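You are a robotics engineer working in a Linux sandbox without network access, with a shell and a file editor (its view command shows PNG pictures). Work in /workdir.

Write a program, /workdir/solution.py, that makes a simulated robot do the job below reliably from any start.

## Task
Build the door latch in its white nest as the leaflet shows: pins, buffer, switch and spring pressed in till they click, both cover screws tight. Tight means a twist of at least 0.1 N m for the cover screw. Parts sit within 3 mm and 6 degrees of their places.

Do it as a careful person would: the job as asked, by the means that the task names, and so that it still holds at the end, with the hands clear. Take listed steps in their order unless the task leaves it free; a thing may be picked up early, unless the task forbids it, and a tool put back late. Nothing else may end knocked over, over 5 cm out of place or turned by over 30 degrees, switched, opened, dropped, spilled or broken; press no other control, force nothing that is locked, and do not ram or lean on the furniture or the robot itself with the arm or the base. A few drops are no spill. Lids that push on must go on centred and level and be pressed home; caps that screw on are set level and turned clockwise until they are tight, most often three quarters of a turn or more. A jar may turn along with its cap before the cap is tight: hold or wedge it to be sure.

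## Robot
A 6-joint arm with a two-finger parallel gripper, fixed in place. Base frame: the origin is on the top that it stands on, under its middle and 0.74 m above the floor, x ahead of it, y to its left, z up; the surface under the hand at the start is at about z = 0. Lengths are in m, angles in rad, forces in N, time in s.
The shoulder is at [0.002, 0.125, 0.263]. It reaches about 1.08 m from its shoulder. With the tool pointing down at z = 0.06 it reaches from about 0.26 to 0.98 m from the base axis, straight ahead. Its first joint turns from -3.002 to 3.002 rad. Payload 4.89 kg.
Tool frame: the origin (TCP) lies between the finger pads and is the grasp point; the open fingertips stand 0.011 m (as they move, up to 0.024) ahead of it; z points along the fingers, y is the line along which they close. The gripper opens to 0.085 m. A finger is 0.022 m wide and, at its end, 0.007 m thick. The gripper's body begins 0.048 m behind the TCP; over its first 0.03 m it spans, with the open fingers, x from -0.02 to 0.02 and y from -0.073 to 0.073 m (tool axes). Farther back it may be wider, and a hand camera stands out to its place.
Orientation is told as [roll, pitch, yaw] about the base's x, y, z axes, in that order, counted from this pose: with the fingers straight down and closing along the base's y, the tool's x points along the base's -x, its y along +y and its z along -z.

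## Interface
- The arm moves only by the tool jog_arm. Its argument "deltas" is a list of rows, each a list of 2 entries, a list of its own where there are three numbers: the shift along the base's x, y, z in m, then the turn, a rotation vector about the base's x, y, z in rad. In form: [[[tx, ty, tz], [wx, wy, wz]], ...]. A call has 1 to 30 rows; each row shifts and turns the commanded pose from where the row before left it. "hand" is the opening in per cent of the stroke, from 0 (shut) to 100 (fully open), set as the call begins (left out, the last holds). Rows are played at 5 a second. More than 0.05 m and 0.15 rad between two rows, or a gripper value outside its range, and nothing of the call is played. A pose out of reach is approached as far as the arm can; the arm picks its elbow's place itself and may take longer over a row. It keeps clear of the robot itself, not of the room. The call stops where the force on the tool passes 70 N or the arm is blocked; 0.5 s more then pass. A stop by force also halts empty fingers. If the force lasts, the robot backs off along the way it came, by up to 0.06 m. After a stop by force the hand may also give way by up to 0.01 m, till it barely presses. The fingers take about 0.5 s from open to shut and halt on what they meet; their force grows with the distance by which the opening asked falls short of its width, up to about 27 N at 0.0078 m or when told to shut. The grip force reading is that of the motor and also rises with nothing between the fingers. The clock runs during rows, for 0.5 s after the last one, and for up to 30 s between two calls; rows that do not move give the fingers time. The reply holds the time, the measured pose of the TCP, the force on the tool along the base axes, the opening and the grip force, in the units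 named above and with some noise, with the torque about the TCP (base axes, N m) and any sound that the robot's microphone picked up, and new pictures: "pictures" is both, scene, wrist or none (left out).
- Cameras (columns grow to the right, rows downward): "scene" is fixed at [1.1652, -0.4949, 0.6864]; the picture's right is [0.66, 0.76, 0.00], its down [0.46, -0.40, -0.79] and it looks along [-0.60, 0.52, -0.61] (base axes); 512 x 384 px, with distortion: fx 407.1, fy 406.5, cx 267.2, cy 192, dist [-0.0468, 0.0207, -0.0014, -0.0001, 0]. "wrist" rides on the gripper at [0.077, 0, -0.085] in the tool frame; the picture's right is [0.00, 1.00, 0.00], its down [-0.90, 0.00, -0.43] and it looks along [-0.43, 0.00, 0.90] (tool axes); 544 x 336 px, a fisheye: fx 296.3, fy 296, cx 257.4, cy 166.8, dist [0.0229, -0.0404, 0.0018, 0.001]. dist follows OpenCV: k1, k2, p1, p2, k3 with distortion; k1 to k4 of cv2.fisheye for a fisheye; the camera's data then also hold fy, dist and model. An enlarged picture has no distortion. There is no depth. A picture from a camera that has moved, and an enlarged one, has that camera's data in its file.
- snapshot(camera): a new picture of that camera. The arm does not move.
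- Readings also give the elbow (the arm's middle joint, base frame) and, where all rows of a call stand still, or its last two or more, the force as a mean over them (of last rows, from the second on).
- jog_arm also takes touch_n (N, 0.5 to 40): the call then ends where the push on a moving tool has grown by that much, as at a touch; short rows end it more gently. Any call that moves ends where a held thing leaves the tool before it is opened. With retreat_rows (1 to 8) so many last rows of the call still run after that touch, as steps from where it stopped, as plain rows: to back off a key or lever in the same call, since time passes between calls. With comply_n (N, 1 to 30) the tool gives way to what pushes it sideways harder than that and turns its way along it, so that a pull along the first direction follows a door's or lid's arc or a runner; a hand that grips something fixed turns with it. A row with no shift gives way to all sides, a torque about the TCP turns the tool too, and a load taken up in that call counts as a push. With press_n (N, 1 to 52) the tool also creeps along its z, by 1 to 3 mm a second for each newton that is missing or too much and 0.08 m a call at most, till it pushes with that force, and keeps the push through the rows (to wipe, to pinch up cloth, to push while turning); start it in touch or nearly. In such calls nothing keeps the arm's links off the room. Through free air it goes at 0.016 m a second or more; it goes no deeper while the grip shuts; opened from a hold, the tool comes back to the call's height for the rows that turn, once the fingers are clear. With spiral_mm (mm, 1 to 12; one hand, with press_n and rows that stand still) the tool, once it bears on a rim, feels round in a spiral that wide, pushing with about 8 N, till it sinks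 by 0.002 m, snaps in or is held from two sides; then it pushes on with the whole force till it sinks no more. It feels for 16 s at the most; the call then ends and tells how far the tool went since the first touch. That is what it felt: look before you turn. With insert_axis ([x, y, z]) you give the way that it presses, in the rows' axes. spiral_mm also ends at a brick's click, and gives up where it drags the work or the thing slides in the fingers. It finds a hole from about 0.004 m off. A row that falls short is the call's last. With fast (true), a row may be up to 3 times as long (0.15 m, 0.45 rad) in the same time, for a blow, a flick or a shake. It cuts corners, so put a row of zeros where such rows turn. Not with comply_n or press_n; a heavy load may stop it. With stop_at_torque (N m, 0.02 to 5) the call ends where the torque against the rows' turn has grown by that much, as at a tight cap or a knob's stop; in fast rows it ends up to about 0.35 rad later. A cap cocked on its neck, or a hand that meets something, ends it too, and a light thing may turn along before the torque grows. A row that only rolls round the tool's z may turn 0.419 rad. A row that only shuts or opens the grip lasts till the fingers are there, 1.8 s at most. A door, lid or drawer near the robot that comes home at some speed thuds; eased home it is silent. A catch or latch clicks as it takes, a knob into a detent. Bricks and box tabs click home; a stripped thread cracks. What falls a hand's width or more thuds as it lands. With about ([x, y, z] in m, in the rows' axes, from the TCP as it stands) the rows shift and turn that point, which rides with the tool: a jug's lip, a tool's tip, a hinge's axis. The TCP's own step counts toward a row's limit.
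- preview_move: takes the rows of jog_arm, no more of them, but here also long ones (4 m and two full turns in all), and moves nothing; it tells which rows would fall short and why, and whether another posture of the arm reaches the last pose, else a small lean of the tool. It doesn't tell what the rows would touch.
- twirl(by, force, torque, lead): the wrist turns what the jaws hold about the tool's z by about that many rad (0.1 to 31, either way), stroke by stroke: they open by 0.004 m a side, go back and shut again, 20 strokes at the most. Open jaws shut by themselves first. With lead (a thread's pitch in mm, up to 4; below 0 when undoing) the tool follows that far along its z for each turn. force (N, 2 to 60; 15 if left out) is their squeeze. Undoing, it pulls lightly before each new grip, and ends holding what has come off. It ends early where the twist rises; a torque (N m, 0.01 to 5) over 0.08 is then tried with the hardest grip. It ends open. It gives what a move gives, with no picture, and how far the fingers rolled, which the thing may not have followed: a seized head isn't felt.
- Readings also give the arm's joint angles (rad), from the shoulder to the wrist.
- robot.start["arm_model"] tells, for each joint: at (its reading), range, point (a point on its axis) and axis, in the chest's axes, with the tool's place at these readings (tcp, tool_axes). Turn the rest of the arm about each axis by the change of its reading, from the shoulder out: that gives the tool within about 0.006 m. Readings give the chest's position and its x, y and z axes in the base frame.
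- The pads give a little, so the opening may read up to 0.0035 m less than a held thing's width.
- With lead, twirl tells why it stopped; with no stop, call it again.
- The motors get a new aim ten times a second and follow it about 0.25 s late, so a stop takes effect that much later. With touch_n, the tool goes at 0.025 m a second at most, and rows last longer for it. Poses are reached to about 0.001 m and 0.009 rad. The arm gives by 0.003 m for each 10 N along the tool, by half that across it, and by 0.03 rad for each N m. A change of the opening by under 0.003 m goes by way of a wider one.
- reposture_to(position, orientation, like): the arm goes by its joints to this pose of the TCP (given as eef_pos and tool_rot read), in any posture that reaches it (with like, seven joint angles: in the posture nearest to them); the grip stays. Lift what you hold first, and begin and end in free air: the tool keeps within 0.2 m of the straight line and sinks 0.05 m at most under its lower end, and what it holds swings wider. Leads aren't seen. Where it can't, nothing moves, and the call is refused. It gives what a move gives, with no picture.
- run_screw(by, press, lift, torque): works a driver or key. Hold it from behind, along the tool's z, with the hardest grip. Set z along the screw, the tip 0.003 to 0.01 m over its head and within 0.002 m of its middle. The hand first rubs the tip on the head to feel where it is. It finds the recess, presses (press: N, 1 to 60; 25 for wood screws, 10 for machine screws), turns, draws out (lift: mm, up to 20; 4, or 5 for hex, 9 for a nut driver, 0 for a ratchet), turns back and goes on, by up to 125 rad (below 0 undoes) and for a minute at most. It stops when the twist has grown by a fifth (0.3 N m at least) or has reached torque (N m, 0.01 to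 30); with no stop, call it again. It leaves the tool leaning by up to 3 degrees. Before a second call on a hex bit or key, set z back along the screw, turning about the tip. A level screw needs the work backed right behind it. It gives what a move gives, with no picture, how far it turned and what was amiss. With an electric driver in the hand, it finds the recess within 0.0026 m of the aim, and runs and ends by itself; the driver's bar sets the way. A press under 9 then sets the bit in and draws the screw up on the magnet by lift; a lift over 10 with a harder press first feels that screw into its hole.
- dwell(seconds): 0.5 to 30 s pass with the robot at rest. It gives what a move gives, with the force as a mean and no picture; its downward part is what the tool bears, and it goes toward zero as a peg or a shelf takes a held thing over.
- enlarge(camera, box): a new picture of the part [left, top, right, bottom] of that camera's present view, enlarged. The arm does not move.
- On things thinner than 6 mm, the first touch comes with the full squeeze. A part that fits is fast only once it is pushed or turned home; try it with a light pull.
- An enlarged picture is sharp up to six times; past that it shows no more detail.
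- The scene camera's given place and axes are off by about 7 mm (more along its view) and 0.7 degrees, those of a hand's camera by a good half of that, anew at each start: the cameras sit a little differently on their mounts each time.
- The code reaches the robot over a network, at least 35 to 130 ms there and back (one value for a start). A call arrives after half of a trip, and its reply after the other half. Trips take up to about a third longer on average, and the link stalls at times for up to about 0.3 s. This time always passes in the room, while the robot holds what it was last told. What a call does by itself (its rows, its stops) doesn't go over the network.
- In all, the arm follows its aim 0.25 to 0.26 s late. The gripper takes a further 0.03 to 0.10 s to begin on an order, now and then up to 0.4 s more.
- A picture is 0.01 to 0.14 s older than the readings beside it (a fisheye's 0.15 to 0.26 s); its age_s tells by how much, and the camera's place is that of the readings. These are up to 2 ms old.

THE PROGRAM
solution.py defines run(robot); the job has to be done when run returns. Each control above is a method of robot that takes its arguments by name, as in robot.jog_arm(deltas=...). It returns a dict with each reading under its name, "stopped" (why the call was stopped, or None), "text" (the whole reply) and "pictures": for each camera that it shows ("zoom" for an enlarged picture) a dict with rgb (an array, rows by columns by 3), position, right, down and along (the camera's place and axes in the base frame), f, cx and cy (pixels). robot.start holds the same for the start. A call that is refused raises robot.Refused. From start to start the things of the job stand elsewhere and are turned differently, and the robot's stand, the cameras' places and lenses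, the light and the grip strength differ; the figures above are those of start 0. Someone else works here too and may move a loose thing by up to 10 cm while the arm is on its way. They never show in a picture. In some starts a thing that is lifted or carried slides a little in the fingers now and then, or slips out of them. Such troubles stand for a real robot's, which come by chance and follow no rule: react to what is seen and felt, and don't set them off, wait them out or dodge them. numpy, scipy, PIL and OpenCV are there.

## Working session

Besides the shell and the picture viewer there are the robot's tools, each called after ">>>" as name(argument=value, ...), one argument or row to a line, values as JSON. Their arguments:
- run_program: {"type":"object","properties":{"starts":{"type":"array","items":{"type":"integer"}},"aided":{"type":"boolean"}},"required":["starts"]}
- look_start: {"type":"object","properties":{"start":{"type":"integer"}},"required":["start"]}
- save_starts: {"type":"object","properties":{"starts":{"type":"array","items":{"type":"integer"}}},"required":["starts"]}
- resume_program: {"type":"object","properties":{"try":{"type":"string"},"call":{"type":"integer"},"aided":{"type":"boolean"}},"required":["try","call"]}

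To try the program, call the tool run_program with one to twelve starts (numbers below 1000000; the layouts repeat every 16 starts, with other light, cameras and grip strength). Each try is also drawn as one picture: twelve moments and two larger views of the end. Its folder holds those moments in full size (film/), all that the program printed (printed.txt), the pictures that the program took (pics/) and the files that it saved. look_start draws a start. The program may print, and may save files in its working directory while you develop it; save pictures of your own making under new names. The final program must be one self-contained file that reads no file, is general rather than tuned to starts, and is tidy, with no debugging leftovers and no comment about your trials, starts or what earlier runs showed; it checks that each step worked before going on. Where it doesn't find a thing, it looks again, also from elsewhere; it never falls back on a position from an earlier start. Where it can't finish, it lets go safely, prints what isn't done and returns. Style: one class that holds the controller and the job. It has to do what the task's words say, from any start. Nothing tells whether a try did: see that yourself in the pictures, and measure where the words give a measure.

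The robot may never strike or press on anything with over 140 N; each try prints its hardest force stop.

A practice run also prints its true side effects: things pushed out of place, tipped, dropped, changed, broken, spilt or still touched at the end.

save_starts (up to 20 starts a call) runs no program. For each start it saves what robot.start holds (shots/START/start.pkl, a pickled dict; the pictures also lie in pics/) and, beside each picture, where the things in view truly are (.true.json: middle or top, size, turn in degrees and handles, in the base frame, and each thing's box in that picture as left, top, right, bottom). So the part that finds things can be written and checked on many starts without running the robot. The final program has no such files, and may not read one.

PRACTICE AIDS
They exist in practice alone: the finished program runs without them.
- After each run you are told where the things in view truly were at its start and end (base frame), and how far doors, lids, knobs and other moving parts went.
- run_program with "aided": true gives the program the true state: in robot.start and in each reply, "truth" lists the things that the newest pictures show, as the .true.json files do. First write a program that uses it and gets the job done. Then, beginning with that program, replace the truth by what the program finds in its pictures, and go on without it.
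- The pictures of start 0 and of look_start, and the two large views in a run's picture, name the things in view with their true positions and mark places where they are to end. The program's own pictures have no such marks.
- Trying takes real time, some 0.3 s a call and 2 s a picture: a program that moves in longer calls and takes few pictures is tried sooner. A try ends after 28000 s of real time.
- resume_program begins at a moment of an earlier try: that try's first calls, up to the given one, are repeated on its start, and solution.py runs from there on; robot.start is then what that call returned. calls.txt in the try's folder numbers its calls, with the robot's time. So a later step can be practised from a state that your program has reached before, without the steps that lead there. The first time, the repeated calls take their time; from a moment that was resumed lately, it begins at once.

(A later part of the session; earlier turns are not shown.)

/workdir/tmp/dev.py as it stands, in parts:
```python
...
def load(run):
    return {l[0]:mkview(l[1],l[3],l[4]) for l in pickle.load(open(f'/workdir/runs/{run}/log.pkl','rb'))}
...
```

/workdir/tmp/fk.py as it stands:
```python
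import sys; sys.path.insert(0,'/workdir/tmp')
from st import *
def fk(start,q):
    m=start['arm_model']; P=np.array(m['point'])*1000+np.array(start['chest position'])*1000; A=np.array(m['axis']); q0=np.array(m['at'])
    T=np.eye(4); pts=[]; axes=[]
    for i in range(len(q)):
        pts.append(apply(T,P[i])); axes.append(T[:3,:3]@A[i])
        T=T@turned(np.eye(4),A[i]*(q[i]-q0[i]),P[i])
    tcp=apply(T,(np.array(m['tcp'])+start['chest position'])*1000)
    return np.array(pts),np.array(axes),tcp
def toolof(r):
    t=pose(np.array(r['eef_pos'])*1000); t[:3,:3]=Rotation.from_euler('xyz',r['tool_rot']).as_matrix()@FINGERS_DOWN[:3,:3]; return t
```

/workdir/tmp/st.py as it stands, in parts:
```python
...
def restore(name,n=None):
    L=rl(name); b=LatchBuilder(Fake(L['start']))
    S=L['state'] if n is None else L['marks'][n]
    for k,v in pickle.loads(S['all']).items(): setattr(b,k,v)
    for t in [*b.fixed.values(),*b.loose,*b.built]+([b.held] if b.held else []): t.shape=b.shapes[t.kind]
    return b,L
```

```bash
cd /workdir; cat src/geom.py; sed -n 1,330p src/vision.py | grep -n "^def " ; cat tmp/x1.py; cat tmp/ed.py
```

```text
import contextlib
import functools
import itertools
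from operator import attrgetter, itemgetter
from types import SimpleNamespace as Bag

import cv2
import numpy as np
from scipy.ndimage import binary_erosion
from scipy.spatial import ConvexHull, cKDTree
from scipy.spatial.transform import Rotation

# ---------------------------------------------------------------------------
# Poses.  Lengths are in mm throughout; a pose is a 4 x 4 matrix.
# ---------------------------------------------------------------------------

UP = np.array([0.0, 0.0, 1.0])
first_of, agreement_of, evidence_of = itemgetter(0), attrgetter("agreement"), attrgetter("evidence")


def pose(shift=(0, 0, 0), turn=(0, 0, 0)):
    """The pose with this shift and this rotation vector."""
    m = np.eye(4)
    m[:3, :3] = cv2.Rodrigues(np.array(turn, float))[0]
    m[:3, 3] = shift
    return m


def flat(x, y, z=0.0, yaw=0.0):
    return pose((x, y, z), (0, 0, yaw))


def inv(m):
    out = np.eye(4)
    out[:3, :3] = m[:3, :3].T
    out[:3, 3] = -m[:3, :3].T @ m[:3, 3]
    return out


def apply(m, points):
    return np.asarray(points, float) @ m[:3, :3].T + m[:3, 3]


def rotvec(m):
    return Rotation.from_matrix(m[:3, :3]).as_rotvec()


def unit(v):
    v = np.asarray(v, float)
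    return v / np.maximum(np.linalg.norm(v, axis=-1, keepdims=True), 1e-9)


def wrap(angle):
    return (angle + np.pi) % (2 * np.pi) - np.pi


def heading(v):
    return np.arctan2(v[1], v[0])


def angle_between(a, b):
    return np.arccos(np.clip(unit(a) @ unit(b), -1, 1))


def remoteness(a, b):
    """How far two poses are apart, with a radian counted as 100 mm."""
    return np.linalg.norm((a - b)[:3, 3]) + 100 * np.linalg.norm(rotvec(a @ inv(b)))


def shifted(m, shift):
    """The pose m, moved along the base's axes."""
    return pose(shift) @ m


def turned(m, turn, about):
    """The pose m, turned by a rotation vector (base axes) about a point."""
    return pose(about) @ pose(turn=turn) @ pose(-np.asarray(about, float)) @ m


# ---------------------------------------------------------------------------
# Shapes: solids made of prisms and turned pieces, with the edges they show.
# ---------------------------------------------------------------------------

FACETS = 32


def ring(x, y, radius, first=0.0, last=360.0, count=FACETS):
    angles = np.radians(np.linspace(first, last, count, endpoint=last - first != 360))
    return [(x + radius * np.cos(a), y + radius * np.sin(a)) for a in angles]


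def prism(outline, low, high, holes=(), seen=True):
    """An upright prism with round holes (x, y, radius); unseen ones only hide others."""
    points = np.array(outline, float)
    if cv2.contourArea(points.astype(np.float32), True) < 0:
        points = points[::-1]
    return Bag(outline=points, low=low, high=high, holes=holes, profile=None, seen=seen)


def block(x0, x1, y0, y1, low, high, holes=(), seen=True):
    return prism([(x0, y0), (x1, y0), (x1, y1), (x0, y1)], low, high, holes, seen)


def lathe(x, y, profile, bore=0.0):
    """A turned piece; its profile is a list of (radius, z) from the bottom up."""
    profile = np.array(profile, float)
    return Bag(outline=np.array(ring(x, y, profile[:, 0].max())), low=profile[0, 1], high=profile[-1, 1],
               holes=[(x, y, bore)] if bore else [], profile=profile, centre=(x, y), seen=True)


def piece_edges(piece):
    """The edges of one piece as (from, to, normal of one face, normal of the other)."""
    edges = []

    def band(lower, upper, below, above):
        """The faces between two loops; below and above are the next faces' normals."""
        sides = unit(np.cross(np.roll(lower, -1, 0) - lower, upper - lower))
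        for i, side in enumerate(sides):
            j = (i + 1) % len(lower)
            edges.append((lower[i], upper[i], sides[i - 1], side))
            edges.append((lower[i], lower[j], np.broadcast_to(below, sides.shape)[i], side))
            if above is not None:
                edges.append((upper[i], upper[j], above, side))
        return sides

    def loop(outline, z):
        return np.column_stack([outline, np.full(len(outline), z)])

    if piece.profile is None:
        band(loop(piece.outline, piece.low), loop(piece.outline, piece.high), -UP, UP)
    else:
        loops = [loop(ring(*piece.centre, radius), z) for radius, z in piece.profile]
        below = -UP
        for k in range(len(loops) - 1):
            below = band(loops[k], loops[k + 1], below, UP if k == len(loops) - 2 else None)
    for x, y, radius in piece.holes:
        outline = ring(x, y, radius)[::-1]
        band(loop(outline, piece.low), loop(outline, piece.high), -UP, UP)
    return edges


def height_maps(pieces, cell):
    """The lowest and highest z of the solid over each cell of a grid."""
    corners = np.vstack([p.outline for p in pieces])
    origin = corners.min(0) - 2
    nx, ny = np.ceil((corners.max(0) + 2 + cell - origin) / cell).astype(int)
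    xs, ys = np.meshgrid(origin[0] + cell * np.arange(nx), origin[1] + cell * np.arange(ny))
    low, high = np.full((ny, nx), 1e3, np.float32), np.full((ny, nx), -1e3, np.float32)
    for piece in pieces:
        layers = []
        if piece.profile is None:
            mask = np.zeros((ny, nx), np.uint8)
            cv2.fillPoly(mask, [np.round((piece.outline - origin) / cell * 16).astype(np.int32)], 1, shift=4)
            layers.append((cv2.erode(mask, np.ones((3, 3), np.uint8)) > 0, piece.low, piece.high))
        else:
            radii = np.hypot(xs - piece.centre[0], ys - piece.centre[1])
            for a, b in zip(piece.profile, piece.profile[1:]):
                layers += [(radii < r - cell, z, z) for r, z in np.linspace(a, b, 6)]
        for mask, bottom, top in layers:
            for x, y, radius in piece.holes:
                mask = mask & (np.hypot(xs - x, ys - y) > radius + cell)
            low[mask] = np.minimum(low[mask], bottom)
            high[mask] = np.maximum(high[mask], top)
    return origin, low, high


def solid(*pieces, spacing=1.0):
    """Joins pieces and samples their edges about every `spacing` mm."""
    cell = max(0.25, spacing / 6)
    origin, low, high = height_maps(pieces, cell)
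    shape = Bag(origin=origin, cell=cell, spacing=spacing, low=low, high=high, pieces=pieces)
    rows, corners = [], []
    for piece in pieces:
        owed = 0.5
        for a, b, n1, n2 in piece_edges(piece):
            corners.append(a)
            share = np.linalg.norm(b - a) / spacing
            count = int(owed + share)
            owed += share - count
            if piece.seen:
                rows += [np.r_[a + (b - a) * (k + 0.5) / count, unit(b - a), n1, n2] for k in range(count)]
    rows = np.array(rows)
    shape.points, shape.tangents, shape.n1, shape.n2 = (rows[:, k:k + 3] for k in (0, 3, 6, 9))
    shape.sharp = np.sum(shape.n1 * shape.n2, 1) < 0.85
    corners = np.array(corners)
    shape.hull = corners[ConvexHull(corners).vertices]
    shape.middle = (corners.min(0) + corners.max(0)) / 2
    shape.radius = np.linalg.norm(shape.hull - shape.middle, axis=1).max()
    step = max(1.0, 1.6 * spacing)
    lattice = np.stack(np.meshgrid(*[np.arange(a - step / 2, b + step, step)
                                     for a, b in zip(corners.min(0), corners.max(0))], indexing="ij"), -1)
    filled = inside(shape, lattice)
    shape.centre = lattice[filled].mean(0)
    cloud = np.vstack([shape.points, lattice[filled & ~binary_erosion(filled)]])
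    shape.cloud = cloud[np.unique(np.floor(cloud / step), axis=0, return_index=True)[1]]
    shape.round = all(p.profile is not None and p.centre == (0, 0) for p in pieces)
    if shape.round:
        shape.centre[:2] = 0
    return shape


def cells_of(shape, points):
    cells = np.round((points[..., :2] - shape.origin) / shape.cell).astype(int)
    return np.clip(cells[..., 1], 0, shape.low.shape[0] - 1), np.clip(cells[..., 0], 0, shape.low.shape[1] - 1)


def top_of(shape, points):
    return shape.high[cells_of(shape, points)]


def inside(shape, points):
    cells = cells_of(shape, points)
    return (points[..., 2] > shape.low[cells] + 0.1) & (points[..., 2] < shape.high[cells] - 0.1)


def overlap(shape, where, other, other_where):
    """The share of a shape that is inside another."""
    points = shape.cloud[::max(len(shape.cloud) // 300, 1)] * 0.8 + shape.centre * 0.2
    return inside(other, apply(inv(other_where) @ where, points)).mean()


RAY_STEPS = np.r_[0.4:3:0.4, 3:16:0.8, 16:70:1.5, 70:140:3]


def hidden(shape, points, eye):
    """Which points the shape hides from the eye (all in the shape's frame)."""
    rays, steps = unit(eye - points), RAY_STEPS[RAY_STEPS < max(70, 1.3 * shape.radius)]
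    along = np.clip(np.sum((shape.middle - points) * rays, 1), 0, steps[-1])
    near = np.linalg.norm(points + along[:, None] * rays - shape.middle, axis=1) < shape.radius
    if near.any():
        near[near] = inside(shape, points[near, None] + rays[near, None] * steps[:, None]).any(1)
    return near


def visible_edges(shape, where, eye, others=()):
    """The edge samples that an eye sees of a shape: points, tangents (shape's frame), on the outline."""
    local_eye = apply(inv(where), eye)
    rays = local_eye - shape.points
    front1, front2 = np.sum(shape.n1 * rays, 1) > 0, np.sum(shape.n2 * rays, 1) > 0
    outline = front1 != front2
    chosen = np.flatnonzero(outline | (front1 & front2 & shape.sharp))
    chosen = chosen[~hidden(shape, shape.points[chosen], local_eye)]
    for other, other_where in others:
        back = inv(other_where)
        chosen = chosen[~hidden(other, apply(back @ where, shape.points[chosen]), apply(back, eye))]
    return shape.points[chosen], shape.tangents[chosen], outline[chosen]


def lowest(shape, where):
    return apply(where, shape.hull)[:, 2].min()


def lying(shape, down):
    """The pose in which a shape touches the plane z = 0 with this direction of its own pointing down."""
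    where = pose(turn=unit(np.cross(down, -UP) + (0, -1e-6, 0)) * angle_between(down, -UP))
    return shifted(where, -lowest(shape, where) * UP)


def resting_poses(shape):
    """The poses in which a shape can lie on the plane z = 0, the most upright first."""
    planes = ConvexHull(shape.hull).equations
    feet = shape.centre - (planes[:, :3] @ shape.centre + planes[:, 3])[:, None] * planes[:, :3]
    downs = []
    for down in sorted(planes[(feet @ planes[:, :3].T + planes[:, 3]).max(1) < 0.01, :3], key=lambda n: n[2]):
        down = np.array([-np.hypot(*down[:2]), 0, down[2]]) if shape.round else down
        if all(angle_between(down, other) > 0.12 for other in downs):
            downs.append(down)
    return [lying(shape, down) for down in downs]


def tumbled_poses(shape, count=44):
    """Poses of a shape on the plane z = 0 that lean evenly in all ways."""
    heights, sides = np.linspace(-1, 1, count), np.arange(count) * np.pi * (3 - np.sqrt(5))
    radii = np.sqrt(1 - heights ** 2)
    return [lying(shape, down) for down in np.column_stack([radii * np.cos(sides), radii * np.sin(sides), heights])]


def box_gap(points, low, high):
    """The distance from a box to the nearest of the points."""
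    outside = np.maximum(np.maximum(low - points[:, :3], points[:, :3] - high), 0)
    return np.min(np.sqrt(np.einsum("ij,ij->i", outside, outside)) - points[:, 3], initial=99.0)


def line_gap(points, a, b):
    """The distance from the line between a and b to the nearest of the points."""
    rays = points[:, :3] - a
    rays -= np.clip(rays @ (b - a) / max((b - a) @ (b - a), 1e-9), 0, 1)[:, None] * (b - a)
    return np.min(np.linalg.norm(rays, axis=1) - points[:, 3], initial=999.0)
12:def make_view(picture):
24:def project(view, points):
37:def on_plane(view, pixels, z):
44:def pixels_per_mm(view, point):
48:def in_picture(view, uv, margin=3):
53:def sample(image, uv):
58:def plan_grid(origin, half_x, half_y, step):
64:def table_colour(views):
68:def tones(view, grey):
74:def likeness(tone, hue):
82:def locate(maps, inner, outer, centre, span, step, yaws):
106:def patch(half_x, half_y, z):
111:def rim(half_x, half_y, z):
117:def find_edges(view, uv, normals, reach):
134:def edge_terms(view, shape, where, reach, others=()):
156:def motion_terms(terms, axes):
162:def nudge(where, axes, step):
166:def fit(shape, where, views, slack, reaches=REACHES, axes=None, others=(), anchor=None):
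192:def shaken(shape, where, views, pivots, others=()):
204:def fit_with_camera(shape, where, views, mount, given, slack):
225:def edge_field(view, grid):
239:def match(shape, poses, views, centre, span, step, level=None):
274:def spun(rest, count):
279:def silhouette(view, shape, where, margin):
294:def drawn_edges(view, shape, where, margin, others):
303:def fine_detail(view):
312:def busy_spots(view):
320:def busiest_place(views, centre, span, radius):
import sys; sys.path.insert(0,'tmp')
from rep import *
ims=[]
for run,lo,hi in eval(sys.argv[1]):
    b,L=restore(run,None)
    for v in getviews(b,L,lo,hi):
        im=overlay(v,[]); cv2.putText(im,run[-2:]+' '+str(v.n),(5,25),0,0.9,(255,255,0),2); ims.append(im)
    del L
show(ims[:16],'tmp/a.png',4,400)
def sub(path,*pairs):
    s=open(path).read()
    for a,b in zip(pairs[::2],pairs[1::2]):
        assert s.count(a)==1,(s.count(a),a)
        s=s.replace(a,b)
    open(path,'w').write(s)
def redef(path,name,text):
    import re
    s=open(path).read()
    m=re.search(r'^( *)def '+name+r'\(.*?\n(?=\n+(?:\1(?:def |@|# -)|[A-Za-z#@]))',s+'\n\nX',re.S|re.M)
    assert m,name
    s=s[:m.start()]+text.strip('\n')+('\n' if text.strip() else '')+s[m.end()+(0 if text.strip() else 1):]
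    open(path,'w').write(s)
```

```bash
cd /workdir; export OMP_NUM_THREADS=1 OPENBLAS_NUM_THREADS=1; python3 - <<'E'
import pickle
L=pickle.load(open('runs/041_start84/log.pkl','rb')) if False else None
import sys; sys.path.insert(0,'tmp')
from rep import *
b,L=restore('041_start84',None)
for n,name,k,r in L['calls']:
    if 601<=n<=607 or 639<=n<=646:
        print(n,name,{a:b for a,b in k.items() if a!='deltas'},len(k.get('deltas',[])),r.get('eef_pos'),r.get('ft_force'),r.get('torque'),r.get('width'))
E
python3 tmp/x1.py "[('041_start84',600,652)]"
```

```text
601 enlarge {'camera': 'wrist', 'box': [205, 130, 371, 296]} 0 None None None None
602 jog_arm {'hand': 0.0, 'touch_n': 6} 4 [0.5749, 0.0607, 0.0902] [0.0, 0.2, -0.9] [0.03, 0.01, 0.0] 0.0178
603 jog_arm {'hand': 0.0, 'touch_n': 6} 3 [0.5747, 0.0604, 0.0888] [0.4, 0.7, -1.3] [0.0, 0.02, -0.01] 0.0178
604 jog_arm {'hand': 0.0, 'press_n': 4, 'insert_axis': [0, 0, -1]} 10 [0.575, 0.0606, 0.0752] [-1.3, 0.6, -0.3] [0.03, 0.06, 0.0] 0.0178
605 jog_arm {'hand': 0.0, 'press_n': 7, 'insert_axis': [0, 0, -1], 'spiral_mm': 2.5} 3 [0.5736, 0.0604, 0.0613] [1.9, 0.4, -0.4] [-0.03, -0.01, 0.03] 0.0178
606 jog_arm {'hand': 26.23529411764706} 3 [0.5737, 0.0604, 0.0613] [0.7, -0.8, 0.3] [-0.03, 0.0, -0.01] 0.0223
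607 jog_arm {'hand': 26.23529411764706} 6 [0.5731, 0.0605, 0.1007] [-0.2, 0.8, -0.4] [0.02, -0.01, 0.01] 0.0223
639 jog_arm {'hand': 0.0} 21 [0.6261, 0.0789, 0.0933] [0.8, 0.2, -0.3] [-0.01, -0.01, 0.04] 0.0218
640 enlarge {'camera': 'wrist', 'box': [187, 173, 336, 322]} 0 None None None None
641 jog_arm {'hand': 0.0, 'touch_n': 6} 5 [0.6279, 0.0794, 0.0808] [1.2, 0.0, -0.8] [-0.02, -0.02, 0.02] 0.0218
642 jog_arm {'hand': 0.0, 'press_n': 4, 'insert_axis': [0, 0, -1]} 10 [0.628, 0.0804, 0.0706] [-1.9, 1.0, 2.6] [0.11, 0.03, -0.01] 0.0218
643 jog_arm {'hand': 0.0, 'press_n': 7, 'insert_axis': [0, 0, -1], 'spiral_mm': 2.5} 3 [0.6228, 0.062, 0.0594] [1.8, 4.0, -1.0] [-0.33, 0.16, -0.01] 0.0588
644 jog_arm {'hand': 74.47058823529412} 3 [0.6244, 0.0827, 0.0595] [-1.5, -5.6, -1.3] [-0.13, 0.02, -0.1] 0.065
645 jog_arm {'hand': 74.47058823529412} 6 [0.624, 0.0832, 0.1002] [0.2, 0.3, 0.4] [0.0, 0.02, 0.01] 0.0638
646 enlarge {'camera': 'wrist', 'box': [196, 159, 321, 284]} 0 None None None None
```

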